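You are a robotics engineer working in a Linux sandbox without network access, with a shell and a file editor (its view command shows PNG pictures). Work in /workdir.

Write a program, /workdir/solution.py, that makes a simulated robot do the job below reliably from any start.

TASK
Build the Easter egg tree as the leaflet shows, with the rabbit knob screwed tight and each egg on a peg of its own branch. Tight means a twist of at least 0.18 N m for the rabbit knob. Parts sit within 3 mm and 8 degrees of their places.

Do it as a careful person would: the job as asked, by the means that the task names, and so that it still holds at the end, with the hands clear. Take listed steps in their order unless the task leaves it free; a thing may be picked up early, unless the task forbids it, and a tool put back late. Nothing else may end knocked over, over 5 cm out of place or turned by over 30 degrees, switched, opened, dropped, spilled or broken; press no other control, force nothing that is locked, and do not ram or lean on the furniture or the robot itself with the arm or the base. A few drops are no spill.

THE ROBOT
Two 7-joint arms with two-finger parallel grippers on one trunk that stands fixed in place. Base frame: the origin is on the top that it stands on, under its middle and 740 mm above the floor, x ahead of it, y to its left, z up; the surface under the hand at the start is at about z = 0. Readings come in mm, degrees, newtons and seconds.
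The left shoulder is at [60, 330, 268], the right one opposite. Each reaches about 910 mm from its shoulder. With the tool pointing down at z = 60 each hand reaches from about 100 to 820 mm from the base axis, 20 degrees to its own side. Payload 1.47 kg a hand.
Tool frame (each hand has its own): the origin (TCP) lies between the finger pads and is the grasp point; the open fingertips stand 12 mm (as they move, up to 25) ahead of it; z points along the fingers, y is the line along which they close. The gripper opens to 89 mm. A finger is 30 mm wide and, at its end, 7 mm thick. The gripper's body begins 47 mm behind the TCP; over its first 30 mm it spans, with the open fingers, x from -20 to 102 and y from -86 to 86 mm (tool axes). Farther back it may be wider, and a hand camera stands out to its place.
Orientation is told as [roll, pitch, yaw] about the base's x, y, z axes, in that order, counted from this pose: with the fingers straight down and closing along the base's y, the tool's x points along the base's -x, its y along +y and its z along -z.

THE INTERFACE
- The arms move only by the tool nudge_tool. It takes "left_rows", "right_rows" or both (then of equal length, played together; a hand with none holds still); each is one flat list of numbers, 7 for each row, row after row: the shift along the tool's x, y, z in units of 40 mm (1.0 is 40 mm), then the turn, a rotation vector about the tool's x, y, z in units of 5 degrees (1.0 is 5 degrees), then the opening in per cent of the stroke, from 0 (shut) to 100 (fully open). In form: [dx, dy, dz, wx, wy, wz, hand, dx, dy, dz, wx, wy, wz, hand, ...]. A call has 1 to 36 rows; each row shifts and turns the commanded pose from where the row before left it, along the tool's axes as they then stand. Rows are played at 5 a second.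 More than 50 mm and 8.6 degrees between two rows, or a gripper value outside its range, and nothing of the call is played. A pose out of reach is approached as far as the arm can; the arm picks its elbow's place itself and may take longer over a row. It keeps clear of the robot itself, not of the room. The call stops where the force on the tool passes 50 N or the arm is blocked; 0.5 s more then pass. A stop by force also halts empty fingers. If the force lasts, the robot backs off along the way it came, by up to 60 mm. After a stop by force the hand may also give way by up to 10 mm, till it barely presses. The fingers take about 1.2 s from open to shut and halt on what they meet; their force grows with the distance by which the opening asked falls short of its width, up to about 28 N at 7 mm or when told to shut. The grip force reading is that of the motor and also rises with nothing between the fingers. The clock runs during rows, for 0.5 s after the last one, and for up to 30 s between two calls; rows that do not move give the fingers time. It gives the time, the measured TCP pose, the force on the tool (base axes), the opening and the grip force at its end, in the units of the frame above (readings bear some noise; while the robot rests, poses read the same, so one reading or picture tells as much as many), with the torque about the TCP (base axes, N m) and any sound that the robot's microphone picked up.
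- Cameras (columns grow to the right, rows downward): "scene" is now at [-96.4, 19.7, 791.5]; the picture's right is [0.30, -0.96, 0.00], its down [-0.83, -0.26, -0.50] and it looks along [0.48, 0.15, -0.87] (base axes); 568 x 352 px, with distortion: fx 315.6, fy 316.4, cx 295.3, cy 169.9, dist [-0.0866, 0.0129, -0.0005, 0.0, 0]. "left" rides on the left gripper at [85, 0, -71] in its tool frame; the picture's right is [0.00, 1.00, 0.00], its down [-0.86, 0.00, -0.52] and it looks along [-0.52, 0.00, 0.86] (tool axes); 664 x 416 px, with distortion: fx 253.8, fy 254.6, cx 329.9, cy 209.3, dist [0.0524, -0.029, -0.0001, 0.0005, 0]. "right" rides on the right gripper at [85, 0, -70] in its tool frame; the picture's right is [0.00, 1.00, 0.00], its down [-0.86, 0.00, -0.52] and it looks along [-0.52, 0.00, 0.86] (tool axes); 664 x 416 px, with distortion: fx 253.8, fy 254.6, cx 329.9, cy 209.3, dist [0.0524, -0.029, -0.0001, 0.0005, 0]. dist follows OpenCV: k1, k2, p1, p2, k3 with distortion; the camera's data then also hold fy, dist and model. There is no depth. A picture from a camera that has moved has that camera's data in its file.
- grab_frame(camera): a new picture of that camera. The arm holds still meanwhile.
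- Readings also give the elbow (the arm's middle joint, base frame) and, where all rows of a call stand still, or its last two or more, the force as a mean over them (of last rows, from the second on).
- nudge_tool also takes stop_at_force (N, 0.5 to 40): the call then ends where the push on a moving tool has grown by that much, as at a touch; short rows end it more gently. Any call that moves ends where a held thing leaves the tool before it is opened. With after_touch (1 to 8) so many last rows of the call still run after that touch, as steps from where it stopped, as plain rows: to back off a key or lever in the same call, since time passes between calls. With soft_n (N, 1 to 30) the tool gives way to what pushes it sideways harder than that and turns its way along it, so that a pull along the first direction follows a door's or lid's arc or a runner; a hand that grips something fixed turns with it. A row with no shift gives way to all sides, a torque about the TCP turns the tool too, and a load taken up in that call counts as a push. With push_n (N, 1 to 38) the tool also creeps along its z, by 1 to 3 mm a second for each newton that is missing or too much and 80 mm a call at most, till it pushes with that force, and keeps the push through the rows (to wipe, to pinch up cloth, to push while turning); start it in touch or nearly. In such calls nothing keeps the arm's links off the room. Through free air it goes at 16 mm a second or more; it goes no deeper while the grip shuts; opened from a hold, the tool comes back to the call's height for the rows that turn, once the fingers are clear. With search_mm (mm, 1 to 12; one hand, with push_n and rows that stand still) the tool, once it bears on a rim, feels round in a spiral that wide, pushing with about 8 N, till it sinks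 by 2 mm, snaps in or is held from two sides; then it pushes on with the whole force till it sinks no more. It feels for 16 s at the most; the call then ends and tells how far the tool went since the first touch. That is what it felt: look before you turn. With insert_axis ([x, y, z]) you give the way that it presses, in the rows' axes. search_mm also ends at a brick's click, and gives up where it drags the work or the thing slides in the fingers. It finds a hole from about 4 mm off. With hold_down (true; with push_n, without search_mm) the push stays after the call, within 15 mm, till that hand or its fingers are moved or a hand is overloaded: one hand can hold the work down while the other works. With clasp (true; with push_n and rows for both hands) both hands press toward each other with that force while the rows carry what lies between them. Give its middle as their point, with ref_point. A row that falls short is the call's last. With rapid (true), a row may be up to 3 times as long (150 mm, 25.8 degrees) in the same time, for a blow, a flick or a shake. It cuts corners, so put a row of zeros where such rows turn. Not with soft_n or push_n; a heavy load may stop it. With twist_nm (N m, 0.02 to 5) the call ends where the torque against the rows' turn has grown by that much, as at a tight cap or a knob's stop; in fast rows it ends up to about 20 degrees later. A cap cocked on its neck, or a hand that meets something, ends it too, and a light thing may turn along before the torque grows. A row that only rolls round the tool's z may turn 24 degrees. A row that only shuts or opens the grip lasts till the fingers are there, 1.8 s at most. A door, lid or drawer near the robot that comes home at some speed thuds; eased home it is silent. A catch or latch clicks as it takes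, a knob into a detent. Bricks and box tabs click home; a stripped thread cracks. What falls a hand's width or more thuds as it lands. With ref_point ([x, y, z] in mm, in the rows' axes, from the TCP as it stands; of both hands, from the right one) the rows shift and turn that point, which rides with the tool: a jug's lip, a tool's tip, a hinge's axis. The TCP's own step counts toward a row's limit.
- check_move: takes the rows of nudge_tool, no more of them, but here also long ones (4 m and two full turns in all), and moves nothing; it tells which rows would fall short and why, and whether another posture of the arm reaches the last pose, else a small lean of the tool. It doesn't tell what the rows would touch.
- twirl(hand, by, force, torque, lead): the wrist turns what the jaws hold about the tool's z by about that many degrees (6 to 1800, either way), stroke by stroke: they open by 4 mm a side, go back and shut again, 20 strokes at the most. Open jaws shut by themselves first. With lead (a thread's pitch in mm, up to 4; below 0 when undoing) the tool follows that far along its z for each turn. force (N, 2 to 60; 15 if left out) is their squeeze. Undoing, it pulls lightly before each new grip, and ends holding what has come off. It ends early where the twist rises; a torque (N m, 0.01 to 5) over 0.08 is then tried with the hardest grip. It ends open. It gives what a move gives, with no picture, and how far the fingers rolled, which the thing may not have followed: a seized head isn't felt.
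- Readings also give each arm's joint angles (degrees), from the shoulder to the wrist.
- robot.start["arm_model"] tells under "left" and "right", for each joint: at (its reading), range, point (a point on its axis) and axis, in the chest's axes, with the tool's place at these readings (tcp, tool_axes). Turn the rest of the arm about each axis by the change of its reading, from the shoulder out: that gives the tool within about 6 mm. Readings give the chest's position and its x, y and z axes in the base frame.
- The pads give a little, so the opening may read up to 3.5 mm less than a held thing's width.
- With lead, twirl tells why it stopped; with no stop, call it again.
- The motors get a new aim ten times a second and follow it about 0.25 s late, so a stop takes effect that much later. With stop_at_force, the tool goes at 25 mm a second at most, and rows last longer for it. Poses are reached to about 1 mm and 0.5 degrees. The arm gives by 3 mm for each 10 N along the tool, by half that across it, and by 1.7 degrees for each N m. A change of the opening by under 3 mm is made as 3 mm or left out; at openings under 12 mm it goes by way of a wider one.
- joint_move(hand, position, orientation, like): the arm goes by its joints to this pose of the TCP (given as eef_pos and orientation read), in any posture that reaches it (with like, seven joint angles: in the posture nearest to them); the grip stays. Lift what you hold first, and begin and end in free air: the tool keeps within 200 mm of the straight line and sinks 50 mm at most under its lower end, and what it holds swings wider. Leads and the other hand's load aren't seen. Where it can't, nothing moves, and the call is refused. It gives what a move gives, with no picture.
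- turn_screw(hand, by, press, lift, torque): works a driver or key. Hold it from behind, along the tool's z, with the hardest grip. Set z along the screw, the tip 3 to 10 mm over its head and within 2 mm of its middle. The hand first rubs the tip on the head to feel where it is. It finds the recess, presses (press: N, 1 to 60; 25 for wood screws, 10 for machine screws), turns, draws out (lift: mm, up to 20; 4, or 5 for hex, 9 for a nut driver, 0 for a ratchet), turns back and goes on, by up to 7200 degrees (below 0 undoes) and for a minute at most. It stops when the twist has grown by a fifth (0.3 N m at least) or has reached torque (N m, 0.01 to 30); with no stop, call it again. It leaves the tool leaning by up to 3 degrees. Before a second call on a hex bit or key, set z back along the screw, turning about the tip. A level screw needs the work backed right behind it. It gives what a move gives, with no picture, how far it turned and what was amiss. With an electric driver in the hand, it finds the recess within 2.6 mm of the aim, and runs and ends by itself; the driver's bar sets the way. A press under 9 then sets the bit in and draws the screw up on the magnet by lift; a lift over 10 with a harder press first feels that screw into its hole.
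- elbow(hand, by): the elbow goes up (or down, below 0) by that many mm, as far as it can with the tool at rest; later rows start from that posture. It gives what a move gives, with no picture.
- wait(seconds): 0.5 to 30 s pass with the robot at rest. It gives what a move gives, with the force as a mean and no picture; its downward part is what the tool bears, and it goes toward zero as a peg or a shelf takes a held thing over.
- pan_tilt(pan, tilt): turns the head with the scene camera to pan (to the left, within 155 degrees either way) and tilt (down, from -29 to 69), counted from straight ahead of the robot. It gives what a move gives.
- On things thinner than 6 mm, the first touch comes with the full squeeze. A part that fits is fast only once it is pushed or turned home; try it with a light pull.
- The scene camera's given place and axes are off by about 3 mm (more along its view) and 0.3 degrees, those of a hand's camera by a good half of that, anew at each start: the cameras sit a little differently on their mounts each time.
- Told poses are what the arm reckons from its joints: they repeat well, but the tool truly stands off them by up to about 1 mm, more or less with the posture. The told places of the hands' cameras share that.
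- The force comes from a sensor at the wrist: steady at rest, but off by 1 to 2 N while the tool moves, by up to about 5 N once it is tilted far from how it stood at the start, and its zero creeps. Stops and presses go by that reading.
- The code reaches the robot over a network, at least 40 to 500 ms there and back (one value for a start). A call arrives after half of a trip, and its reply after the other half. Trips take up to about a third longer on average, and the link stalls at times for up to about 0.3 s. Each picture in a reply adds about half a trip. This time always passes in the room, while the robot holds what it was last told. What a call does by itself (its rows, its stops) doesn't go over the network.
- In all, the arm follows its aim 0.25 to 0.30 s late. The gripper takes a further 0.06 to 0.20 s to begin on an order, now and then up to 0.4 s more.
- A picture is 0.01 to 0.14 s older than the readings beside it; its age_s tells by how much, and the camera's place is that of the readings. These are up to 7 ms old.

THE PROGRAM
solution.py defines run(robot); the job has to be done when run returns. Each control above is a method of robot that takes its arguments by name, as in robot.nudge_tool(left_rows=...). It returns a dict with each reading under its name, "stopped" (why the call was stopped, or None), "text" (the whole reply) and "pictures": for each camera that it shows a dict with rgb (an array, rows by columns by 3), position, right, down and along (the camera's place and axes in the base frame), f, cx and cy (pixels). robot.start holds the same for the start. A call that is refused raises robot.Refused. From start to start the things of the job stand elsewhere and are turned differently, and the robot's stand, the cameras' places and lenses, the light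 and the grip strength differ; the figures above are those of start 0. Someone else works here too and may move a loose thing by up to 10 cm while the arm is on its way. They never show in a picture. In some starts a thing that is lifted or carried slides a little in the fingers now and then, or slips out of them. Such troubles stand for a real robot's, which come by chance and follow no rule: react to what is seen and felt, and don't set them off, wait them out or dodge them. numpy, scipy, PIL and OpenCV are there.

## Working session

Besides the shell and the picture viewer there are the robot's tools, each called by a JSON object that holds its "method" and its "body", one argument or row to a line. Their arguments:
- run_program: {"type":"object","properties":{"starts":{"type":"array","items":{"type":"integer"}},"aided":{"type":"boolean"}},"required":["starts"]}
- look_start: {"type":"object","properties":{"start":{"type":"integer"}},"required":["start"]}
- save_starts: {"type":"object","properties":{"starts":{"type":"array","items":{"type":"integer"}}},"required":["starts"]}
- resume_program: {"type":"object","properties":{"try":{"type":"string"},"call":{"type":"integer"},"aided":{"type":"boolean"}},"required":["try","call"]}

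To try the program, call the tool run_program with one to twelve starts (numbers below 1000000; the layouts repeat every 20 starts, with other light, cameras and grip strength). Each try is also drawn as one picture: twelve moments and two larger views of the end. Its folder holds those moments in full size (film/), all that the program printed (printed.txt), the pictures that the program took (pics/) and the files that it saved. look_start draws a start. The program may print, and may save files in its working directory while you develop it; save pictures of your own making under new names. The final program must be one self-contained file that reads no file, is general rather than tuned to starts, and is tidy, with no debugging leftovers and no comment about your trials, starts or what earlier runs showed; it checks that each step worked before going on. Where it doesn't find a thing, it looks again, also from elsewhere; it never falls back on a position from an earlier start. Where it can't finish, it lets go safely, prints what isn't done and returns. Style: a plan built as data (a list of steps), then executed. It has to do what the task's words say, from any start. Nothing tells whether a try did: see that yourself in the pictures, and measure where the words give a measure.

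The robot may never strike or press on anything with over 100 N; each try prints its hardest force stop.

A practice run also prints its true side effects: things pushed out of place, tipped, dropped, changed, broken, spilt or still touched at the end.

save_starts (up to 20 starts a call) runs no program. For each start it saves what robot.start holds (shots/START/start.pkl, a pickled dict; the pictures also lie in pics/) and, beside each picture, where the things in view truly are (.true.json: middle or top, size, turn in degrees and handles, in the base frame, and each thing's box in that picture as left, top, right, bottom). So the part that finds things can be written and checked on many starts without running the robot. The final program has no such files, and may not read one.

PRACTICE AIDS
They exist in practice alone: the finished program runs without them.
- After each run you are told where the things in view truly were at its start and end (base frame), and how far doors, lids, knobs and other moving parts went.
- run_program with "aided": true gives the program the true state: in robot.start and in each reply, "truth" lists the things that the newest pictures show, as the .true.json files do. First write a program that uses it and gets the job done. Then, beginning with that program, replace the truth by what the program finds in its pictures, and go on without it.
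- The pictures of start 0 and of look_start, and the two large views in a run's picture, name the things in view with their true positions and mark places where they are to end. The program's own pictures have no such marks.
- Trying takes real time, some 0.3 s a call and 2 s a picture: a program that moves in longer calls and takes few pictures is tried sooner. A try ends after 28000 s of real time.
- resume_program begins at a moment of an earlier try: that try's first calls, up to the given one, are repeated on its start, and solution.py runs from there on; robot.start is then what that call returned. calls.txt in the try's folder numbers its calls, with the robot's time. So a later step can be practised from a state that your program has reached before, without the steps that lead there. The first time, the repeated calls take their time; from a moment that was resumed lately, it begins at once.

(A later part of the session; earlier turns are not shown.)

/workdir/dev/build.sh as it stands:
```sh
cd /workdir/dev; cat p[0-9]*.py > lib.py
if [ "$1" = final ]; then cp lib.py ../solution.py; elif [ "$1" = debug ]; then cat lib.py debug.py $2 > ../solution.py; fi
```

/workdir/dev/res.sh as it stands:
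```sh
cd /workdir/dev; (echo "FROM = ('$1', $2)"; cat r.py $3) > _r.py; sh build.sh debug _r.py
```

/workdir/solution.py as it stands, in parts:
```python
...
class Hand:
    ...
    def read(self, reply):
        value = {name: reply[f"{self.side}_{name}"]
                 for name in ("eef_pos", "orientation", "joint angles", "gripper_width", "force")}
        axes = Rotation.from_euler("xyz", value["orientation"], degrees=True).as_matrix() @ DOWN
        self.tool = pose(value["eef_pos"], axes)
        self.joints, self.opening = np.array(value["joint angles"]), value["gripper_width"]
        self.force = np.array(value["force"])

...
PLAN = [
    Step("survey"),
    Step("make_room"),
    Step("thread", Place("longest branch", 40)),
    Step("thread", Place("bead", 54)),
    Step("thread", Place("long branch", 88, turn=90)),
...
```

```bash
cd /workdir/dev; cat p91_job.py debug.py; cat r.py e7.py; cat t_plan.py; cat plan_a.txt plan_b.txt
```

```text
# ---------------------------------------------------------------- the job

# A part's place on the tree. `height` counts from the table, or from the branch that an egg
# is `on`; `turn` is a branch's direction from the foot's long side; `end` tells the pegs apart.
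Place = namedtuple("Place", "kind height turn on end", defaults=(0, None, 0))
Step = namedtuple("Step", "action place", defaults=(None,))

PLAN = [
    Step("survey"),
    Step("make_room"),
    Step("thread", Place("longest branch", 40)),
    Step("thread", Place("bead", 54)),
    Step("thread", Place("long branch", 88, turn=90)),
    Step("thread", Place("bead", 102)),
    Step("thread", Place("short branch", 136)),
    Step("thread", Place("bead", 150)),
    Step("thread", Place("shortest branch", 184, turn=90)),
    Step("screw_on", Place("rabbit knob", 198)),
    *(Step("peg", Place(colour + " egg", BRANCH_THICKNESS, on=branch, end=end))
      for colour, branch in zip(EGG_COLOURS, BRANCH_LENGTHS) for end in (1, -1)),
    Step("inspect"),
]

MOST_SETBACKS, MOST_SHIFTS = 8, 6
HOVER = 22.0
SEATED = 7.0
TIGHT = 0.26
STROKE, MOST_STROKES, THREAD_LENGTH = 150, 20, 4 * 360
SIDESTEPS = ((1.5, 0), (-1.5, 0), (0, 1.5), (0, -1.5), (3, 0), (-3, 0))


def tip_height(place):
    """How far above its place a part meets the tip of its stud or peg."""
    return (PEG_TOP if place.on else STUD_TOP) - place.height


def describe(step):
    return " ".join([step.action.replace("_", " "), *([step.place.kind] if step.place else [])])


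class Builder(Workplace):
    """Carries out a plan; each action is the method of that name."""

    def __init__(self, robot, plan):
        super().__init__(robot)
        self.plan, self.done = plan, set()
        self.surveys = self.wound = 0

    def carrier(self, place):
        return next(thing for thing in self.table.built.values() if thing.kind == place.on)

    def target(self, place):
        if place.on:
            return self.carrier(place).pose @ pose((place.end * peg_reach(place.on), 0, place.height))
        return self.table.foot.pose @ spun(place.turn, (0, 0, place.height))

    def missing(self):
        """Whether a part that is still needed has not been found."""
        places = {step.place for step in self.plan if step.place} - set(self.table.built)
        lacking = Counter(place.kind for place in places) - Counter(thing.kind for thing in self.table.loose)
        return bool(lacking) or self.table.foot is None

    def in_place(self, place, view):
        """How well a view shows a part at its place, as a Sighting."""
        part = self.table.built.get(place) or Thing(place.kind, self.target(place))
        boxes = self.table.boxes(but=part)
        found = best_fit(fit(view, shifted(part.pose, height * Z), part.shape, (0.8, 0.8, 3, 0.5, 0.5, 2), boxes)
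                         for height in (0, 3, 6)) or Fit(part.pose, 0.0, 0)
        return Sighting(Thing(part.kind, found.pose), found.support, *colour_match(view, found.pose, part.shape, boxes))

    def confirm(self, place, view):
        """Takes a part off the list of built ones if a view shows its place empty."""
        seen = self.in_place(place, view)
        if seen.share > 0.4 and seen.colour < 0.2 and (place.on or not seen.support):
            del self.table.built[place]
            self.done = {step for step in self.done if step.place != place}
            raise Trouble(f"the {place.kind} is not at its place")
        return seen

    def line_up(self, hand, place):
        """Measures the held part and its place from one picture; gives the tool's pose with the part seated."""
        view = self.look(hand)
        self.measure_tree(view)
        if not self.measure_load(hand, view):
            raise Trouble(f"the {place.kind} cannot be made out between the fingers")
        if place.on:
            self.measure_branch(self.carrier(place), view, (place.end * peg_reach(place.on), 0, PEG_TOP))
        seat = hand.holding_at(self.target(place))
        boxes = hand_boxes(hand.load.shape.width + FINGER_ROOM)
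        if self.planner.obstacles(hand).gaps(rising(seat, tip_height(place)), boxes).min() < -1:
            raise Trouble(f"the {place.kind} has slid too far between the fingers")
        return seat

    def slide_down(self, hand, seat, mouth, force):
        """Lowers the part, slowly at the mouth of its hole, stepping aside where it catches; tells whether it got home."""
        legs = [(mouth + 3, 3), (max(mouth - 9, 4), 1.2), (4, 5), (-0.5, 1.1)]
        sidesteps, goal = iter(SIDESTEPS), seat
        for _ in range(len(SIDESTEPS) + 1):
            free, height = hand.force, hand.tool[2, 3] - seat[2, 3]
            hand.feel([(shifted(goal, h * Z), stride) for h, stride in legs if h < height], force)
            height, push = hand.tool[2, 3] - seat[2, 3], (hand.force - free) * (1, 1, 0)
            if height < SEATED:
                return True
            if np.linalg.norm(push) > 0.8:
                aside = (hand.tool - seat)[:3, 3] * (1, 1, 0) + unit(push) * min(1.2, np.linalg.norm(push))
            else:
                aside = apply(spun(facing_of(seat)), (*next(sidesteps, (0, 0)), 0))
            goal = shifted(seat, aside)
            hand.go(shifted(hand.aim, 3 * Z), shifted(goal, (height + 4) * Z), stride=3)
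        return False

    def bring_home(self, place, mouth, forces):
        """Fetches a part and lowers it onto its post or peg; gives the hand, which still holds it."""
        tip = tip_height(place)
        hand = self.fetch(place.kind, self.target(place), tip + HOVER)
        for _ in range(2):
            seat = self.line_up(hand, place)
            hand.go(shifted(seat, (tip + HOVER - 4) * Z), stride=8)
            hand.feel([(shifted(seat, (tip + 5) * Z), 4)] * 2, 4)
            lever = flat_distance(seat, self.target(place))
            if self.slide_down(hand, seat, mouth, float(np.clip(300 / max(lever, 1), *forces))):
                return hand
            hand.go(shifted(seat, (tip + HOVER) * Z), stride=15)
        raise Trouble(f"the {place.kind} does not go down to its place")

    def release(self, hand, place):
        """Lets go of a seated part; gives its pose as it was held."""
        self.table.built[place] = Thing(place.kind, self.target(place))
        return hand.let_go().pose

    def leave(self, hand, place):
        """Draws the open hand up and checks that the part stays."""
        hand.lift(tip_height(place) + HOVER + 15)
        self.confirm(place, self.look(hand))

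    def return_to(self, place):
        """Lowers a hand round a part that stands on top of the tree; gives the hand and the pose of the part."""
        part = self.table.built[place]
        below = max((thing for thing in self.table.tree if thing is not part), key=lambda thing: thing.pose[2, 3])
        move = self.planner.best_move(part, fitting_grasps(part.kind), [part.pose], HOVER)
        if move is None:
            raise Trouble(f"no hand can reach the {part.kind}")
        rise = self.approach(move)
        view = self.look(move.hand)
        self.measure_tree(view)
        self.measure_branch(below, view, (0, 0, BRANCH_THICKNESS))
        part.pose = shifted(part.pose, (below.middle - part.middle) * (1, 1, 0))
        self.confirm(place, view)
        self.close_in(move.hand, part, shifted(move.pick, part.pose[:3, 3] - (move.pick @ inverse(move.grasp))[:3, 3] + 3 * Z), rise)
        return move.hand, part.pose

    def wind(self, hand, axis, height):
        """Turns the knob stroke by stroke, with the wrist in the middle of its range; tells whether it became tight."""
        for _ in range(MOST_STROKES):
            distance, azimuth = hand.chain.polar(axis)[:2]
            hand.go(hand.chain.from_polar(distance, azimuth, height, STROKE / 2, 0))
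            self.wound += STROKE
            if hand.twirl(STROKE, TIGHT):
                return True
            axis = hand.tool
        return False

    # ---- the actions

    def survey(self, _=None):
        """Looks from one place after another until all parts are found."""
        if self.table is None:
            self.find_table()
        self.table.observe(self.overview())
        views, self.surveys = self.viewpoints((0, 12, -12)[self.surveys % 3]), self.surveys + 1
        while self.missing() and (view := next(views, None)):
            self.table.observe(view)
        if self.table.foot is None:
            raise Trouble("the foot is not in sight")

    def in_the_way(self):
        """The loose parts that will be hemmed in by the tree when their turn comes."""
        built, found = dict(self.table.built), []
        for place in [step.place for step in self.plan if step.place and step.place not in built]:
            found += [thing for thing in self.table.loose
                      if thing.kind == place.kind and thing not in found and self.planner.hemmed_in(thing)]
            self.table.built[place] = Thing(place.kind, self.target(place))
        self.table.built = built
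        return found

    def make_room(self, _):
        for _ in range(MOST_SHIFTS):
            move = next(filter(None, map(self.planner.shift_move, self.in_the_way())), None)
            if move is None:
                return
            self.shift(move)

    def put_on(self, place, mouth, forces):
        if place not in self.table.built:
            hand = self.bring_home(place, mouth, forces)
            self.release(hand, place)
            self.leave(hand, place)

    def thread(self, place):
        self.put_on(place, POST_TOP - place.height, (4, 7))

    def peg(self, place):
        self.put_on(place, tip_height(place), (3, 3))

    def screw_on(self, place):
        if place in self.table.built:
            hand, axis = self.return_to(place)
        else:
            hand, self.wound = self.bring_home(place, tip_height(place), (3, 3)), 0
            axis = self.release(hand, place)
        tight = self.wind(hand, axis, place.height + fitting_grasps(place.kind)[0].pose[2, 3] + 3)
        self.leave(hand, place)
        if not tight or self.wound < THREAD_LENGTH:
            raise Trouble(f"the {place.kind} does not go tight on its seat")

    def inspect(self, _):
        view = self.overview()
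        for place in [place for place in self.table.built if place.on]:
            self.confirm(place, view)

    # ---- getting through the plan

    def recover(self, step):
        """Gets the hand free and empty after a setback, and looks at everything anew."""
        if self.move:
            hand, place = self.move.hand, step.place
            self.withdraw(hand)
            view = self.look(hand)
            if place and place not in self.table.built and not hand.load:
                seen = self.in_place(place, view)
                if seen.share > 0.4 and seen.support > 0.6 and seen.contrast > 0.4:
                    self.table.built[place] = Thing(place.kind, self.target(place))
            self.table.observe(view)
            if hand.load:
                self.set_aside(hand)
            self.planner.failed.append(self.move)
            self.move = None
        self.survey()

    def carry_out(self):
        """Takes the steps in their order, each again after a setback; gives those that are not done."""
        setbacks, upset = Counter(), False
        while (to_do := [step for step in self.plan if step not in self.done]) and setbacks[to_do[0]] <= MOST_SETBACKS:
            step = to_do[0]
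            try:
                if upset:
                    self.recover(step)
                else:
                    getattr(self, step.action)(step.place)
                    self.done.add(step)
                    self.move = None
                    print("Done:", describe(step))
                upset = False
            except Trouble as trouble:
                print(f"Setback in step '{describe(step)}': {trouble}")
                setbacks[step] += 1
                upset = True
        return to_do

    def stand_back(self):
        """Sets down what is still held and takes the hands away, as far as that can be done."""
        for hand in self.hands if self.table else ():
            try:
                self.withdraw(hand)
                if hand.load:
                    self.set_aside(hand)
                self.park(hand)
            except Trouble as trouble:
                print("While standing back:", trouble)


def run(robot):
    builder = Builder(robot, PLAN)
    not_done = builder.carry_out()
    if not_done:
        builder.stand_back()
        print("Not done:", "; ".join(describe(step) for step in not_done))


# ================= DEBUG LAYER (development only)
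import time, pickle
from PIL import Image
np.set_printoptions(suppress=True, precision=2, linewidth=200)
DBG = {"n": 0, "last": None, "truth": [], "t": 0, "fit": None}
def _show(T): return np.r_[T[:3, 3], Rotation.from_matrix(T[:3, :3]).as_euler("xyz", degrees=True)]
class _Spy:
    def __init__(s, robot): s._r = robot; s.start = robot.start; s.Refused = robot.Refused
    def __getattr__(s, name):
        def f(**kw):
            DBG["n"] += 1
            try: r = getattr(s._r, name)(**kw)
            except s._r.Refused as e:
                print("  #%d %s REFUSED %s" % (DBG["n"], name, e)); raise
            DBG["t"] = r.get("t", DBG["t"])
            if name == "grab_frame": DBG["pic"] = DBG["n"]; DBG["truth"] = r.get("truth") or []; print("  #%d picture %s" % (DBG["n"], kw["camera"])); return r
            if name == "check_move": print("  #%d check" % DBG["n"], r["text"][:200]); return r
            side = kw.get("hand") or ("left" if "left_rows" in kw else "right")
            n = len(kw.get(side + "_rows", [])) // 7
            extra = [l for l in r["text"].split("\n") if not l.startswith(("left_", "right_", "chest", "head", "t:", "left joints allow", "right joints allow")) and l.strip()]
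            extra = " | ".join(extra).replace("the force on the tool changed by as much as was asked; the commanded pose now lies on the row's line, as far along as the tool got", "TOUCH")
            print("  #%d t=%.0f %s %s n=%d %s p=%s o=%s F=%s M=%s w=%s q=%s %s" % (DBG["n"], r["t"], name[:5], side[0], n, {k: v for k, v in kw.items() if k not in ("hand", "position", "orientation", "like") and "rows" not in k} or "",
                  r[side + "_eef_pos"], r[side + "_orientation"], r[side + "_force"], r[side + "_moment"], r[side + "_gripper_width"], [round(x) for x in r[side + "_joint angles"]], extra[:400]))
            if extra and "TOUCH" not in extra: print("* #%d %s" % (DBG["n"], extra[:260]))
            return r
        return f
def _wrap(cls, name, before=None, after=None):
    f = getattr(cls, name)
    def g(*a, **k):
        if before: before(*a, **k)
        r = f(*a, **k)
        if after: after(r, *a, **k)
        return r
    setattr(cls, name, g)
def _overlay(view, items, tag):
    S = 2
    im = cv2.resize((255 * (view.rgb / 255) ** .8).astype(np.uint8), None, fx=S, fy=S, interpolation=cv2.INTER_CUBIC)
    for T, shape, boxes in items:
        for p in shape.pieces:
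            if not p.sharp: continue
            pts, n, sh = visible_outline(view, T, p, [*boxes, *([] if shape.spins is ALL_ROUND else [(m, h - .8) for m, h in moved_boxes(T, shape.boxes)])])
            for (u, v) in view.project(pts): cv2.circle(im, (int(((u + .5) * S - .5) * 16), int(((v + .5) * S - .5) * 16)), 10, (255, 0, 0), -1, cv2.LINE_AA, 4)
    Image.fromarray(im).rotate(180 if view.focal[0] < 290 else 0).save("d%03d_%s.jpg" % (DBG.get("pic", 0), tag), quality=85)
def _near(kind, p):
    c = [t for t in DBG["truth"] if kind.split()[0] + " " in t["name"] + " " and kind.split()[-1] in t["name"]]
    return min(c, key=lambda t: np.linalg.norm(t["centre"] - p)) if c else None
def _fitnote(): return "none" if DBG["fit"] is None else "s=%.2f n=%d k=%d" % (DBG["fit"].support, DBG["fit"].count, DBG["k"])
_best_fit = best_fit
def best_fit(fits):
    DBG["k"] = 0
    def counted():
        for f in fits: DBG["k"] += 1; yield f
    DBG["fit"] = _best_fit(counted()); return DBG["fit"]
def _before_load(b, hand, view): DBG["load0"] = hand.load.pose.copy()
def _after_load(r, b, hand, view):
    tool = view.told @ inverse(hand.mount); T = tool @ hand.load.pose
    c = apply(T, (0, 0, hand.load.shape.height / 2)); t = _near(hand.load.kind, c)
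    d = np.r_[hand.load.pose[:3, 3] - DBG["load0"][:3, 3], turn_between(DBG["load0"], hand.load.pose)]
    print(" L #%d load" % DBG["n"], _fitnote(), "moved", d.round(1), "err", None if t is None else ((c - t["centre"]) @ spun(facing_of(tool))[:3, :3]).round(1), None if t is None else "tilt %s vs %.1f" % (t["tilt"], angle(T[:3, 2], Z)))
    _overlay(view, [(T, hand.load.shape, b.table.boxes())], "load")
def _after_refine(r, b, thing, view, *a, **k):
    t = _near(thing.kind, thing.middle)
    print(" R #%d" % DBG["n"], thing.kind, _fitnote(), *([] if r is None else ["moved", (r[:2, 3] - thing.pose[:2, 3]).round(1), round(wrapped(heading(r[:3, 0]) - heading(thing.pose[:3, 0])), 1)]),
          *([] if r is None or t is None else ["err", (r[:2, 3] - t["centre"][:2]).round(1), round((heading(r[:3, 0]) - t["yaw"] + 90) % 180 - 90, 1)]))
    _overlay(view, [(DBG["fit"].pose if DBG["fit"] else thing.pose, thing.shape, b.table.boxes(but=thing) + [x for h in b.hands if h.load for x in moved_boxes(h.tool, h.load.boxes)])], thing.kind.split()[0])
def _after_in_place(r, b, place, view):
    print(" C #%d" % DBG["n"], place.kind, _fitnote(), "colour %.2f contrast %.2f share %.2f dz %.1f" % (r.colour, r.contrast, r.share, r.thing.pose[2, 3] - b.target(place)[2, 3]))
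    if view.focal[0] < 290: _overlay(view, [(r.thing.pose, r.thing.shape, b.table.boxes(but=b.table.built.get(place)))], "in")
def _after_observe(r, tb, view, *a):
    print("   seen", "; ".join("%s %.1f %.1f%s" % (t.kind, *t.middle[:2], "" if t.upright else " lying") for t in r))
def _before_approach(b, m):
    print(" PICK #%d t=%.0f" % (DBG["n"], DBG["t"]), m.thing.kind, m.thing.middle.round(), f"{m.hand.side} c={m.cost:.1f} off={m.grasp[0,3]:.0f} lean={lean_of(m.grasp):.0f} roll={m.hand.chain.polar(m.pick)[3]:.0f}>{m.hand.chain.polar(m.place)[3]:.0f} J3={m.posture[2]:.0f} aside={m.aside} to", m.place[:3, 3].round())
def _after_look(v, b, hand=None):
    if b.table: pickle.dump(dict(camera=v.camera, tool=v.told @ inverse(hand.mount) if hand else None, screens=v.screens, tone=v.table_tone, side=hand.side if hand else "scene", load=(hand.load.kind, hand.load.pose) if hand and hand.load else None,
                     leaflet=b.table.leaflet, things=[(t.kind, t.pose, t in b.table.loose) for t in b.table.things()], truth=DBG["truth"]), open("v%03d.pkl" % DBG["pic"], "wb"))
def _before_slide(b, hand, seat, *a): DBG["seat"] = seat; DBG["stops"] = []
def _after_slide(r, b, hand, seat, *a): print(" D #%d" % DBG["n"], r, *DBG["stops"]); DBG["seat"] = None
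def _before_feel(h, *a): DBG["f0"] = h.force
def _after_feel(r, h, *a):
    if DBG.get("seat") is not None:
        R = spun(facing_of(h.tool))[:3, :3]; DBG["stops"].append("%s%s" % (((h.tool - DBG["seat"])[:3, 3] @ R).round(1), ((h.force - DBG["f0"]) @ R).round(1) if r else "free"))
def _after_play(r, h, *a, **k): print("      lag", h.tool[:3, 3] - h.aim[:3, 3], turn_between(h.aim, h.tool))
_wrap(Workplace, "measure_load", _before_load, _after_load)
_wrap(Workplace, "refined", None, _after_refine)
_wrap(Builder, "in_place", None, _after_in_place)
_wrap(Builder, "slide_down", _before_slide, _after_slide)
_wrap(Hand, "feel", _before_feel, _after_feel)
_wrap(Table, "observe", None, _after_observe)
_wrap(Workplace, "approach", _before_approach)
_wrap(Hand, "play", None, _after_play)
_wrap(Workplace, "look", None, _after_look)
class _P(pickle.Pickler):
    def persistent_id(s, o): return "robot" if isinstance(o, _Spy) else None
def _saver(name):
    def save(b, *a):
        with open("state%03d.pkl" % DBG["n"], "wb") as f: _P(f).dump((b, name))
        print(" STATE", DBG["n"], name)
    return save
for _name in ("thread", "peg", "screw_on", "inspect", "recover"): _wrap(Builder, _name, _saver(_name))
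def _resume(robot, folder, n):
    class U(pickle.Unpickler):
        def persistent_load(s, k): return robot
        def find_class(s, m, name): return globals()[name] if name in ("Builder", "Hand", "Chain", "Table", "Planner", "Thing", "Shape", "Piece", "View", "Move", "Step", "Place", "Grasp", "Obstacles") else super().find_class(m, name)
    b, name = U(open(f"/workdir/runs/{folder}/state{n:03d}.pkl", "rb")).load(); DBG["n"] = n
    for t in [*b.table.things(), *(h.load for h in b.hands if h.load)]: t.shape = SHAPES[t.kind]
    b.plan = PLAN; b.__dict__.setdefault("wound", 0)
    if name == "recover": b.recover(next(s for s in b.plan if s not in b.done))
    return b
_run = run
def run(robot):
    import contextlib, io, sys, types
    sys.modules.setdefault(__name__, types.ModuleType(__name__)).__dict__.update(globals())
    t0 = time.process_time()
    with open("log.txt", "w", buffering=1) as f:
        try:
            with contextlib.redirect_stdout(f): _run(_Spy(robot))
        finally:
            lines = open("log.txt").read().split("\n")
            print("\n".join(l[:200] for l in lines if l and not l.startswith((" ", "Done", "* "))))
            print(sum(l.startswith("Done") for l in lines), "steps done; t=%.0f cpu=%.0f" % (DBG["t"], time.process_time() - t0))
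def _run(robot):
    print("Not done:", [describe(s) for s in _resume(robot, FROM[0], FROM[1]).carry_out()])
def _truth(word):
    return [(t["name"], t["centre"], t["yaw"], t["tilt"]) for t in DBG["truth"] or [] if any(w in t["name"] for w in word.split("|"))]
_tw = Hand.twirl
def _twirl(h, deg, tq):
    r = _tw(h, deg, tq); h.robot.grab_frame(camera="scene"); print("*", _truth("foot|knob")); return r
Hand.twirl = _twirl
def _run(robot):
    b = _resume(robot, FROM[0], FROM[1]); place = PLAN[8].place
    b.screw_on(place)
    print("* wound", b.wound)
    for tq in (0.26, 0.33, 0.42):
        hand, axis = b.return_to(place)
        hand.go(hand.chain.from_polar(*hand.chain.polar(axis)[:2], hand.aim[2, 3], 75, 0))
        print("* test", tq, hand.twirl(25, tq))
        b.leave(hand, place)
from t_det2 import *
class Fake:
    class Refused(Exception): pass
    def __init__(s,st): s.start=st
KNOB={}
def world(i):
    st=pickle.load(open(f'../shots/{i}/start.pkl','rb'));V=views_of(st)
    tb=Table(find_leaflet(V.values()))
    for v in V.values(): tb.observe(v)
    knob=[t for t in tb.loose if t.kind=='rabbit knob' and not t.upright]
    tb.loose=[];tb.foot=None
    for t in truth_of(i):
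        k=kind_of(t['name']);T=spun(t['yaw'],(*t['centre'][:2],0))
        if k=='foot': tb.foot=Thing(k,T)
        elif k=='rabbit knob':
            if not knob: knob=[Thing(k,lying(SHAPES[k],(*t['centre'][:2],0),t['yaw']))]
        else: tb.loose.append(Thing(k,T))
    if not knob: knob=[Thing('rabbit knob',lying(SHAPES['rabbit knob'],{15:(490,171,0),9:(215,-395,0)}.get(i,(300,0,0)),0))]
    tb.loose+=knob
    r=Fake(st);return tb,[Hand(r,'left'),Hand(r,'right')]
def desc(m): return f"{m.hand.side[0]} c={m.cost:.1f} off={m.grasp[0,3]:.0f} lean={lean_of(m.grasp):.0f} roll={m.hand.chain.polar(m.pick)[3]:.0f}>{m.hand.chain.polar(m.place)[3]:.0f} J3={m.posture[2]:.0f} aside={m.aside}"
def run(i,verbose=True,jitter=None):
    tb,hands=world(i);P=Planner(tb,hands);out=[];B=Builder.__new__(Builder);B.table,B.planner,B.plan,B.hands=tb,P,PLAN,hands;t0=time.time()
    if jitter: jitter(tb)
    for rep in range(6):
        t=time.time();m=next(filter(None,map(P.shift_move,B.in_the_way())),None)
        if not m: break
        out.append(f'  SHIFT early {m.thing.kind} {m.thing.middle[:2].round()} -> {m.place[:2,3].round()} {desc(m)} {time.time()-t:.1f}s');m.thing.pose=m.place@inverse(m.grasp)
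    for place in [s.place for s in PLAN if s.place]:
        k,T,rise=place.kind,B.target(place),tip_height(place)+HOVER
        for rep in range(4):
            t=time.time()
            c=[x for x in tb.loose if x.kind==k]
            if not c: out.append(f'{k}: none');break
            ms=[m for m in (P.best_move(x,fitting_grasps(k),[T],rise) for x in c if x.upright) if m]
            if ms:
                m=min(ms,key=lambda m:m.cost);tb.loose.remove(m.thing);out.append(f'{k}: {desc(m)} {time.time()-t:.1f}s'+' SLOW'*(time.time()-t>8));break
            m=next(filter(None,(P.shift_move(x,T,rise) for x in c)),None)
            if not m: out.append(f'{k}: FAIL {[x.middle.round() for x in c]} {time.time()-t:.1f}s');tb.loose.remove(c[0]);break
            out.append(f'  SHIFT {k} {m.thing.middle[:2].round()} -> {m.place[:2,3].round()} {desc(m)} {time.time()-t:.1f}s');m.thing.pose=m.place@inverse(m.grasp)
        tb.built[place]=Thing(k,T)
    print('start',i,round(time.time()-t0),'s');print('\n'.join(o for o in out if verbose or 'SHIFT' in o or 'FAIL' in o or 'none' in o or 'SLOW' in o or float(o.split('c=')[1].split()[0])>10),flush=True)
if __name__=='__main__':
    for i in map(int,[a for a in sys.argv[1:] if a!='-v'] or range(20)): run(i,'-v' in sys.argv)
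start 0 12 s
  SHIFT rabbit knob [225. 111.] -> [255.   2.] r c=8.5 off=12 lean=35 roll=26>30 J3=41 aside=60 6.2s
start 1 11 s
  SHIFT rabbit knob [ 305. -307.] -> [180. -60.] l c=1.5 off=19 lean=90 roll=118>133 J3=0 aside=60 3.2s
  SHIFT rabbit knob [180. -60.] -> [194. -46.] l c=10.3 off=-20 lean=-65 roll=-46>-65 J3=0 aside=60 1.1s
start 2 19 s
  SHIFT early rabbit knob [428.  73.] -> [505. 327.] l c=6.6 off=19 lean=90 roll=-97>-90 J3=0 aside=60 2.1s
  SHIFT shortest branch [212. 419.] -> [337. 346.] l c=12.6 off=9 lean=25 roll=62>37 J3=26 aside=60 4.9s
  SHIFT rabbit knob [505. 315.] -> [385. 298.] l c=6.8 off=-18 lean=-55 roll=90>111 J3=0 aside=60 1.6s
start 3 28 s
  SHIFT rabbit knob [ 465. -258.] -> [ 510. -252.] r c=5.2 off=-18 lean=-55 roll=12>95 J3=-0 aside=60 1.5s
blue egg: l c=5.6 off=3 lean=10 roll=70>-99 J3=0 aside=135 13.2s SLOW
blue egg: FAIL [array([414., 125.,  22.])] 7.5s
start 4 6 s
  SHIFT rabbit knob [ 355. -164.] -> [ 421. -220.] r c=9.1 off=-18 lean=-55 roll=-110>-77 J3=0 aside=60 1.1s
start 5 9 s
  SHIFT rabbit knob [ 451. -158.] -> [172. -80.] l c=6.0 off=-18 lean=-55 roll=-103>-90 J3=-0 aside=60 1.1s
start 6 8 s
  SHIFT rabbit knob [205. -50.] -> [ 148. -110.] l c=5.8 off=-18 lean=-55 roll=32>-101 J3=0 aside=60 2.1s
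start 7 8 s
  SHIFT early bead [500. 139.] -> [180. 165.] r c=1.4 off=0 lean=-0 roll=107>104 J3=0 aside=60 0.5s
  SHIFT early rabbit knob [450. -53.] -> [460. -91.] l c=8.5 off=-20 lean=-65 roll=-3>-59 J3=43 aside=60 0.3s
start 8 45 s
  SHIFT early rabbit knob [257.  79.] -> [219.   4.] l c=9.1 off=-20 lean=-65 roll=-41>-71 J3=0 aside=60 0.6s
longest branch: l c=11.6 off=76 lean=-0 roll=166>15 J3=-0 aside=60 0.5s
long branch: l c=10.9 off=76 lean=-0 roll=-9>-55 J3=0 aside=60 0.5s
pink egg: FAIL [array([ 416., -177.,   22.]), array([380., -87.,  22.])] 32.4s
start 9 11 s
  SHIFT rabbit knob [ 227. -412.] -> [318. 252.] l c=10.8 off=-19 lean=-60 roll=166>152 J3=0 aside=135 2.4s
start 10 15 s
  SHIFT early rabbit knob [184.  80.] -> [475. 457.] l c=6.4 off=-18 lean=-55 roll=-26>-92 J3=0 aside=60 3.7s
start 11 30 s
  SHIFT rabbit knob [ 316. -311.] -> [392. 303.] r c=6.0 off=-18 lean=-55 roll=9>73 J3=0 aside=60 2.4s
pink egg: FAIL [array([ 435., -103.,   22.])] 9.9s
yellow egg: r c=3.6 off=3 lean=10 roll=-102>-109 J3=0 aside=135 9.8s SLOW
start 12 13 s
  SHIFT early rabbit knob [300.   0.] -> [250. 298.] r c=6.8 off=-18 lean=-55 roll=-52>2 J3=0 aside=60 3.1s
  SHIFT early purple egg [ 499. -114.] -> [205.  40.] r c=1.5 off=0 lean=-0 roll=14>6 J3=-0 aside=60 1.0s
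start 13 7 s
  SHIFT rabbit knob [  53. -203.] -> [ 164. -119.] l c=7.1 off=12 lean=35 roll=-82>32 J3=0 aside=60 2.2s
purple egg: none
start 14 13 s
  SHIFT early rabbit knob [411. 246.] -> [ 367. -113.] r c=8.6 off=12 lean=35 roll=-47>-50 J3=0 aside=60 1.8s
start 15 8 s
  SHIFT rabbit knob [491. 166.] -> [455. 340.] l c=0.9 off=19 lean=90 roll=60>59 J3=-0 aside=60 1.3s
  SHIFT rabbit knob [455. 340.] -> [455. 358.] l c=5.7 off=-18 lean=-55 roll=-119>-94 J3=0 aside=60 0.9s
start 16 11 s
  SHIFT rabbit knob [ 654. -433.] -> [405. 115.] r c=1.9 off=19 lean=90 roll=-56>-52 J3=0 aside=60 1.7s
  SHIFT rabbit knob [405. 115.] -> [348. 115.] r c=4.6 off=-18 lean=-55 roll=126>123 J3=0 aside=60 1.4s
start 17 8 s
  SHIFT rabbit knob [236.  28.] -> [ 220. -176.] l c=5.0 off=-18 lean=-55 roll=-29>-78 J3=0 aside=60 1.2s
start 18 14 s
  SHIFT rabbit knob [ 440. -381.] -> [268.  65.] r c=4.7 off=19 lean=90 roll=-71>-62 J3=-0 aside=60 3.6s
  SHIFT rabbit knob [280.  65.] -> [298. 165.] r c=4.6 off=-18 lean=-55 roll=117>116 J3=0 aside=60 1.3s
start 19 13 s
  SHIFT early rabbit knob [387. -71.] -> [ 239. -370.] l c=5.7 off=-18 lean=-55 roll=-56>-44 J3=-0 aside=60 1.2s
  SHIFT rabbit knob [ 230. -385.] -> [ 331. -355.] l c=3.2 off=-5 lean=-15 roll=-44>-37 J3=-0 aside=135 4.7s
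```

```bash
cd /workdir/dev; sed -i 's/place = PLAN\[8\].place/place = PLAN[9].place/' e7.py
python3 - <<'E'
s=open('debug.py').read()
s=s.replace('''b.plan = PLAN; b.__dict__.setdefault("wound", 0)''','''b.plan = PLAN; b.__dict__.setdefault("wound", 0); b.planner.__dict__.setdefault("aside", 60); b.done.add(PLAN[1]) if name != "make_room" and b.table.built else None''')
s=s.replace('for _name in ("thread", "peg",','for _name in ("make_room", "thread", "peg",')
open('debug.py','w').write(s)
E
sh res.sh 015_start3 149 e7.py; ls /workdir/runs/015_start3/state*; python3 -c "import ast;ast.parse(open('/workdir/solution.py').read())"
```

```text
/workdir/runs/015_start3/state005.pkl
/workdir/runs/015_start3/state021.pkl
/workdir/runs/015_start3/state043.pkl
/workdir/runs/015_start3/state061.pkl
/workdir/runs/015_start3/state066.pkl
/workdir/runs/015_start3/state073.pkl
/workdir/runs/015_start3/state090.pkl
/workdir/runs/015_start3/state111.pkl
/workdir/runs/015_start3/state128.pkl
/workdir/runs/015_start3/state149.pkl
/workdir/runs/015_start3/state185.pkl
/workdir/runs/015_start3/state196.pkl
/workdir/runs/015_start3/state197.pkl
```

{"method": "resume_program", "body": {
  "try": "015_start3",
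  "call": 149,
  "aided": true
}}

```text
start 3: the program crashed; ended at 720 s after 89 calls; force stops 0; side effects: none; picture: runs/018_start3/film.png
truly, at the start (base frame, mm): egg tree foot middle [282.0, 106.0, 105.0], turned 94.0 degrees; longest branch middle [389.0, 312.0, 13.0], turned 0.0 degrees; wooden bead middle [315.0, -87.0, 17.0], turned -93.0 degrees; pink peg egg middle [220.0, -151.0, 25.0], turned -4.0 degrees; pink peg egg middle [434.0, -119.0, 25.0], turned -157.0 degrees; long branch middle [415.0, 502.0, 13.0], turned 161.0 degrees; wooden bead middle [448.0, -318.0, 17.0], turned 115.0 degrees; blue peg egg middle [115.0, -184.0, 25.0], turned 121.0 degrees; blue peg egg middle [414.0, 125.0, 25.0], turned 175.0 degrees; short branch middle [393.0, 253.0, 13.0], turned -8.0 degrees; wooden bead middle [359.0, -371.0, 17.0], turned 47.0 degrees; yellow peg egg middle [370.0, -273.0, 25.0], turned 175.0 degrees; yellow peg egg middle [493.0, -56.0, 25.0], turned 88.0 degrees; shortest branch middle [279.0, 387.0, 13.0], turned -23.0 degrees; purple peg egg middle [414.0, 37.0, 25.0], turned 126.0 degrees; purple peg egg middle [121.0, -101.0, 25.0], turned -152.0 degrees
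truly, at the end (base frame, mm): egg tree foot middle [280.0, 103.0, 105.0], turned -52.0 degrees; longest branch middle [280.0, 102.0, 52.0], turned 128.0 degrees; wooden bead middle [281.0, 102.0, 71.0], turned 141.0 degrees; pink peg egg middle [220.0, -151.0, 25.0], turned -4.0 degrees; pink peg egg middle [434.0, -119.0, 25.0], turned -157.0 degrees; long branch middle [280.0, 102.0, 100.0], turned 38.0 degrees; wooden bead middle [280.0, 102.0, 167.0], turned 54.0 degrees; blue peg egg middle [115.0, -184.0, 25.0], turned 121.0 degrees; blue peg egg middle [427.0, 87.0, 18.0], turned -153.0 degrees; short branch middle [280.0, 102.0, 148.0], turned 127.0 degrees; wooden bead middle [280.0, 102.0, 119.0], turned -41.0 degrees; yellow peg egg middle [370.0, -273.0, 25.0], turned 175.0 degrees; yellow peg egg middle [493.0, -56.0, 25.0], turned 88.0 degrees; shortest branch middle [280.0, 102.0, 196.0], turned -143.0 degrees; purple peg egg middle [414.0, 37.0, 25.0], turned 126.0 degrees; purple peg egg middle [121.0, -101.0, 25.0], turned -152.0 degrees

0 steps done; t=719 cpu=8
Traceback (most recent call last):
  File "solution.py", line 1987, in run
    with contextlib.redirect_stdout(f): _run(_Spy(robot))
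                                        ~~~~^^^^^^^^^^^^^
  File "solution.py", line 2006, in _run
    hand, axis = b.return_to(place)
                 ~~~~~~~~~~~^^^^^^^
  File "solution.py", line 1737, in return_to
    self.measure_tree(view)
    ~~~~~~~~~~~~~~~~~^^^^^^
  File "solution.py", line 1458, in measure_tree
    raise Trouble("the foot is not where it was seen")
<run_path>.Trouble: the foot is not where it was seen
```

```bash
cd /workdir/dev; grep -v "lag\|picture\|STATE" ../runs/018_start3/log.txt | cut -c1-330 | tail -75
```

```text
* #182 fingers rolled: 150.0 | strokes: 2
* [('egg tree foot', [284.0, 106.0, 105.0], 94.0, 0), ('rabbit knob', [284.0, 106.0, 233.0], -178.0, 0)]
  #184 t=470 nudge r n=21  p=[284.4, 105.4, 229.5] o=[0.0, 0.2, -42.0] F=[0.1, -0.4, -0.5] M=[0.09, 0.03, 0.01] w=45.5 q=[26, 5, 38, 112, -3, 64, -73] 
  #185 t=478 twirl r n=0 {'by': 150, 'force': 20, 'torque': 0.26, 'lead': 1.0} p=[283.6, 106.0, 229.1] o=[0.0, 0.1, 168.0] F=[0.2, -0.7, -0.7] M=[0.13, 0.04, 0.0] w=47.3 q=[32, 4, 31, 112, -3, 64, 77] fingers rolled: 150.0 | strokes: 2
* #185 fingers rolled: 150.0 | strokes: 2
* [('egg tree foot', [284.0, 106.0, 105.0], 94.0, 0), ('rabbit knob', [284.0, 106.0, 232.0], 32.0, 0)]
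  #187 t=484 nudge r n=21  p=[283.6, 105.8, 231.3] o=[0.0, 0.3, -42.0] F=[0.1, -0.5, -1.0] M=[0.11, 0.03, 0.0] w=47.3 q=[27, 4, 37, 112, -3, 64, -73] 
  #188 t=493 twirl r n=0 {'by': 150, 'force': 20, 'torque': 0.26, 'lead': 1.0} p=[284.6, 105.8, 231.1] o=[0.1, 0.0, 167.9] F=[0.2, -0.7, -0.5] M=[0.12, 0.05, 0.0] w=45.5 q=[33, 4, 31, 112, -2, 64, 77] fingers rolled: 150.0 | strokes: 2
* #188 fingers rolled: 150.0 | strokes: 2
* [('egg tree foot', [284.0, 106.0, 105.0], 94.0, 0), ('rabbit knob', [284.0, 106.0, 232.0], -118.0, 0)]
  #190 t=499 nudge r n=21  p=[284.4, 105.3, 231.2] o=[0.3, 0.2, -42.2] F=[0.3, -0.1, -0.7] M=[0.04, 0.05, 0.0] w=45.5 q=[28, 4, 36, 112, -3, 64, -73] 
  #191 t=508 twirl r n=0 {'by': 150, 'force': 20, 'torque': 0.26, 'lead': 1.0} p=[283.4, 105.6, 230.5] o=[-0.2, 0.0, 167.5] F=[0.3, -0.5, -0.4] M=[0.1, 0.06, 0.0] w=46.7 q=[33, 4, 30, 112, -2, 64, 77] fingers rolled: 150.0 | strokes: 2
* #191 fingers rolled: 150.0 | strokes: 2
* [('egg tree foot', [284.0, 106.0, 105.0], 93.0, 0), ('rabbit knob', [284.0, 106.0, 231.0], 93.0, 0)]
  #193 t=513 nudge r n=21  p=[283.4, 105.6, 230.3] o=[0.0, 0.2, -42.0] F=[0.3, -0.6, -0.2] M=[0.12, 0.05, 0.0] w=46.7 q=[28, 5, 36, 112, -3, 64, -73] 
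  #194 t=522 twirl r n=0 {'by': 150, 'force': 20, 'torque': 0.26, 'lead': 1.0} p=[283.7, 104.7, 230.0] o=[0.2, 0.1, 168.1] F=[0.4, -0.5, -0.4] M=[0.09, 0.08, 0.01] w=47.6 q=[34, 4, 30, 112, -2, 64, 77] fingers rolled: 150.0 | strokes: 2
* #194 fingers rolled: 150.0 | strokes: 2
* [('egg tree foot', [284.0, 105.0, 105.0], 93.0, 0), ('rabbit knob', [284.0, 105.0, 231.0], -57.0, 0)]
  #196 t=528 nudge r n=21  p=[283.9, 104.9, 230.2] o=[0.0, 0.4, -42.4] F=[0.4, -0.6, -0.6] M=[0.11, 0.07, 0.0] w=47.6 q=[28, 4, 35, 112, -2, 64, -73] 
  #197 t=537 twirl r n=0 {'by': 150, 'force': 20, 'torque': 0.26, 'lead': 1.0} p=[284.2, 104.8, 229.9] o=[-0.1, -0.2, 167.7] F=[0.2, -0.5, -0.4] M=[0.11, 0.05, 0.0] w=45.5 q=[34, 4, 30, 112, -2, 64, 77] fingers rolled: 150.0 | strokes: 2
* #197 fingers rolled: 150.0 | strokes: 2
* [('egg tree foot', [284.0, 105.0, 105.0], 93.0, 0), ('rabbit knob', [284.0, 105.0, 231.0], 153.0, 0)]
  #199 t=543 nudge r n=21  p=[283.8, 104.4, 229.7] o=[0.3, 0.1, -42.4] F=[0.1, -0.6, -0.6] M=[0.11, 0.03, 0.0] w=45.5 q=[29, 4, 35, 113, -3, 64, -73] 
  #200 t=552 twirl r n=0 {'by': 150, 'force': 20, 'torque': 0.26, 'lead': 1.0} p=[283.7, 104.7, 229.4] o=[0.0, 0.2, 167.4] F=[0.5, -0.5, -0.3] M=[0.1, 0.09, 0.0] w=45.5 q=[34, 4, 30, 112, -2, 64, 77] fingers rolled: 150.0 | strokes: 2
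* #200 fingers rolled: 150.0 | strokes: 2
* [('egg tree foot', [284.0, 105.0, 105.0], 93.0, 0), ('rabbit knob', [284.0, 105.0, 230.0], 3.0, 0)]
  #202 t=558 nudge r n=21  p=[283.8, 104.9, 231.8] o=[0.0, 0.4, -41.7] F=[0.5, -0.4, -0.4] M=[0.09, 0.09, 0.0] w=45.5 q=[29, 4, 35, 112, -2, 64, -74] 
  #203 t=566 twirl r n=0 {'by': 150, 'force': 20, 'torque': 0.26, 'lead': 1.0} p=[284.1, 104.7, 230.8] o=[0.0, -0.1, 168.0] F=[0.6, -0.6, -0.4] M=[0.11, 0.12, 0.01] w=47.6 q=[34, 4, 30, 112, -2, 64, 76] fingers rolled: 150.0 | strokes: 2
* #203 fingers rolled: 150.0 | strokes: 2
* [('egg tree foot', [284.0, 105.0, 105.0], 93.0, 0), ('rabbit knob', [284.0, 105.0, 230.0], -147.0, 0)]
  #205 t=572 nudge r n=21  p=[283.8, 104.3, 230.7] o=[-0.1, 0.2, -42.2] F=[0.4, -0.3, -0.4] M=[0.08, 0.08, 0.0] w=47.6 q=[29, 4, 35, 112, -2, 64, -73] 
  #206 t=581 twirl r n=0 {'by': 150, 'force': 20, 'torque': 0.26, 'lead': 1.0} p=[283.7, 104.6, 230.3] o=[-0.1, 0.0, 167.9] F=[0.5, -0.8, -0.5] M=[0.15, 0.1, 0.01] w=45.5 q=[34, 4, 30, 112, -2, 64, 76] fingers rolled: 150.0 | strokes: 2
* #206 fingers rolled: 150.0 | strokes: 2
* [('egg tree foot', [284.0, 105.0, 105.0], 93.0, 0), ('rabbit knob', [284.0, 105.0, 229.0], 63.0, 0)]
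  #208 t=586 nudge r n=21  p=[283.5, 104.9, 230.9] o=[-0.1, 0.3, -42.5] F=[0.5, -0.8, -0.7] M=[0.15, 0.09, 0.0] w=45.5 q=[29, 4, 35, 112, -2, 64, -73] 
  #209 t=595 twirl r n=0 {'by': 150, 'force': 20, 'torque': 0.26, 'lead': 1.0} p=[284.3, 104.2, 230.7] o=[-0.1, 0.1, 167.7] F=[0.5, -0.6, -0.4] M=[0.11, 0.09, 0.0] w=45.5 q=[34, 4, 29, 112, -2, 64, 77] fingers rolled: 150.0 | strokes: 2
* #209 fingers rolled: 150.0 | strokes: 2
* [('egg tree foot', [284.0, 105.0, 105.0], 93.0, 0), ('rabbit knob', [284.0, 105.0, 229.0], -87.0, 0)]
  #211 t=601 nudge r n=21  p=[284.5, 104.0, 230.3] o=[-0.1, 0.4, -42.3] F=[0.1, -0.6, -0.7] M=[0.11, 0.04, 0.0] w=45.5 q=[29, 4, 35, 112, -2, 64, -73] 
  #212 t=610 twirl r n=0 {'by': 150, 'force': 20, 'torque': 0.26, 'lead': 1.0} p=[283.3, 104.8, 230.9] o=[0.1, 0.1, 167.4] F=[0.1, -0.6, -0.5] M=[0.12, 0.04, 0.01] w=47.6 q=[34, 4, 29, 112, -2, 64, 77] fingers rolled: 150.0 | strokes: 2
* #212 fingers rolled: 150.0 | strokes: 2
* [('egg tree foot', [284.0, 105.0, 105.0], 93.0, 0), ('rabbit knob', [284.0, 105.0, 229.0], 123.0, 0)]
  #214 t=616 nudge r n=21  p=[283.2, 104.9, 230.5] o=[0.0, 0.3, -42.0] F=[0.5, -0.6, -0.5] M=[0.12, 0.1, 0.0] w=47.6 q=[29, 4, 35, 112, -2, 64, -73] 
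  #215 t=624 twirl r n=0 {'by': 150, 'force': 20, 'torque': 0.26, 'lead': 1.0} p=[283.9, 103.6, 230.0] o=[-0.2, -0.2, 167.9] F=[0.7, -0.2, -0.6] M=[0.05, 0.13, 0.0] w=45.5 q=[34, 4, 29, 113, -2, 64, 76] fingers rolled: 150.0 | strokes: 2
* #215 fingers rolled: 150.0 | strokes: 2
* [('egg tree foot', [283.0, 104.0, 105.0], 93.0, 0), ('rabbit knob', [283.0, 104.0, 228.0], -27.0, 0)]
  #217 t=630 nudge r n=21  p=[283.6, 103.9, 230.1] o=[-0.1, 0.1, -42.2] F=[0.4, -0.8, -0.4] M=[0.15, 0.08, 0.0] w=45.5 q=[29, 4, 34, 112, -2, 64, -73] 
  #218 t=639 twirl r n=0 {'by': 150, 'force': 20, 'torque': 0.26, 'lead': 1.0} p=[282.9, 104.1, 229.7] o=[0.0, -0.1, 167.7] F=[0.6, -0.6, -0.5] M=[0.12, 0.1, 0.0] w=46.1 q=[34, 4, 29, 112, -2, 64, 77] fingers rolled: 150.0 | strokes: 2
* #218 fingers rolled: 150.0 | strokes: 2
* [('egg tree foot', [283.0, 104.0, 105.0], 93.0, 0), ('rabbit knob', [283.0, 104.0, 228.0], -177.0, 0)]
  #220 t=644 nudge r n=21  p=[283.2, 104.4, 230.2] o=[-0.1, 0.2, -42.1] F=[0.4, -0.6, -0.3] M=[0.12, 0.07, 0.0] w=46.1 q=[29, 4, 34, 112, -2, 64, -73] 
  #221 t=653 twirl r n=0 {'by': 150, 'force': 20, 'torque': 0.26, 'lead': 1.0} p=[283.4, 103.8, 229.5] o=[0.0, 0.0, 167.9] F=[0.4, -0.7, -0.4] M=[0.14, 0.08, 0.0] w=47.6 q=[34, 4, 29, 112, -2, 64, 76] fingers rolled: 150.0 | strokes: 2
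* #221 fingers rolled: 150.0 | strokes: 2
* [('egg tree foot', [283.0, 104.0, 105.0], 93.0, 0), ('rabbit knob', [283.0, 104.0, 227.0], 33.0, 0)]
  #223 t=659 nudge r n=21  p=[283.0, 104.2, 231.5] o=[0.0, 0.1, -42.0] F=[0.7, -0.6, -0.5] M=[0.11, 0.12, 0.0] w=47.6 q=[29, 4, 34, 112, -2, 64, -73] 
  #224 t=668 twirl r n=0 {'by': 150, 'force': 20, 'torque': 0.26, 'lead': 1.0} p=[283.2, 103.5, 231.5] o=[0.2, -0.1, 167.9] F=[0.3, -0.6, -0.4] M=[0.12, 0.06, 0.0] w=46.4 q=[34, 4, 29, 112, -2, 65, 76] fingers rolled: 150.0 | strokes: 2
* #224 fingers rolled: 150.0 | strokes: 2
* [('egg tree foot', [283.0, 103.0, 105.0], 79.0, 0)]
  #226 t=674 nudge r n=21  p=[282.8, 103.8, 231.0] o=[0.1, 0.0, -42.4] F=[0.6, -0.4, -0.7] M=[0.09, 0.11, 0.0] w=46.4 q=[30, 4, 34, 113, -2, 64, -73] 
  #227 t=685 twirl r n=0 {'by': 150, 'force': 20, 'torque': 0.26, 'lead': 1.0} p=[280.5, 102.2, 232.2] o=[0.0, 0.2, 167.6] F=[0.5, -0.4, -0.3] M=[0.08, 0.08, 0.0] w=46.4 q=[34, 3, 29, 113, -2, 64, 77] fingers rolled: 150.0 | strokes: 2
* #227 fingers rolled: 150.0 | strokes: 2
* [('egg tree foot', [280.0, 103.0, 105.0], -48.0, 0)]
  #229 t=691 nudge r n=21  p=[280.3, 102.7, 230.2] o=[0.0, 0.3, -42.2] F=[0.5, -0.6, -0.5] M=[0.1, 0.08, 0.0] w=46.4 q=[30, 4, 34, 113, -2, 64, -74] 
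  #230 t=704 twirl r n=0 {'by': 150, 'force': 20, 'torque': 0.26, 'lead': 1.0} p=[280.1, 102.9, 229.6] o=[-0.1, 0.3, -51.3] F=[0.7, -0.3, -0.3] M=[0.07, 0.12, 0.0] w=46.7 q=[30, 4, 33, 113, -2, 64, -64] fingers rolled: 1.0 | strokes: 2 | stopped: the twist at the wrist rose to the torque asked for
* #230 fingers rolled: 1.0 | strokes: 2 | stopped: the twist at the wrist rose to the torque asked for
* [('egg tree foot', [280.0, 103.0, 105.0], -52.0, 0), ('rabbit knob', [280.0, 103.0, 227.0], 110.0, 0)]
  #232 t=706 nudge r n=4  p=[279.8, 102.9, 278.0] o=[0.1, 0.3, -51.3] F=[0.5, -0.1, -0.4] M=[0.04, 0.08, 0.0] w=46.7 q=[30, 2, 33, 107, -1, 71, -65] 
 C #233 rabbit knob none colour 0.57 contrast 0.24 share 1.00 dz 0.0
* wound 2550
 PICK #233 t=706 rabbit knob [284. 107. 212.] left c=0.2 off=0 lean=-0 roll=48>48 J3=0 aside=60 to [284. 107. 228.]
  #234 t=710 nudge r n=9  p=[279.3, 102.7, 360.5] o=[0.0, 0.0, -51.3] F=[0.4, -0.3, -0.3] M=[0.07, 0.06, 0.0] w=46.7 q=[30, 2, 34, 93, -1, 85, -65] 
  #235 t=713 joint r n=0  p=[275.9, -701.5, 389.7] o=[-0.1, 0.2, 120.2] F=[0.4, -0.1, -0.5] M=[0.05, 0.06, 0.0] w=46.7 q=[-56, -8, -3, 100, 0, 89, 0] 
  #236 t=716 joint l n=0  p=[283.5, 106.5, 360.0] o=[0.0, -0.1, -177.4] F=[0.3, 0.0, 0.0] M=[0.0, 0.04, 0.0] w=42.9 q=[43, -31, 2, 124, 1, 87, 47] 
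  #237 t=719 nudge l n=7  p=[285.8, 106.9, 320.1] o=[0.0, 0.2, -176.8] F=[0.6, 0.0, 0.2] M=[0.0, 0.08, 0.0] w=88.7 q=[42, -32, 2, 131, 1, 81, 47] 
 R #238 foot none
```

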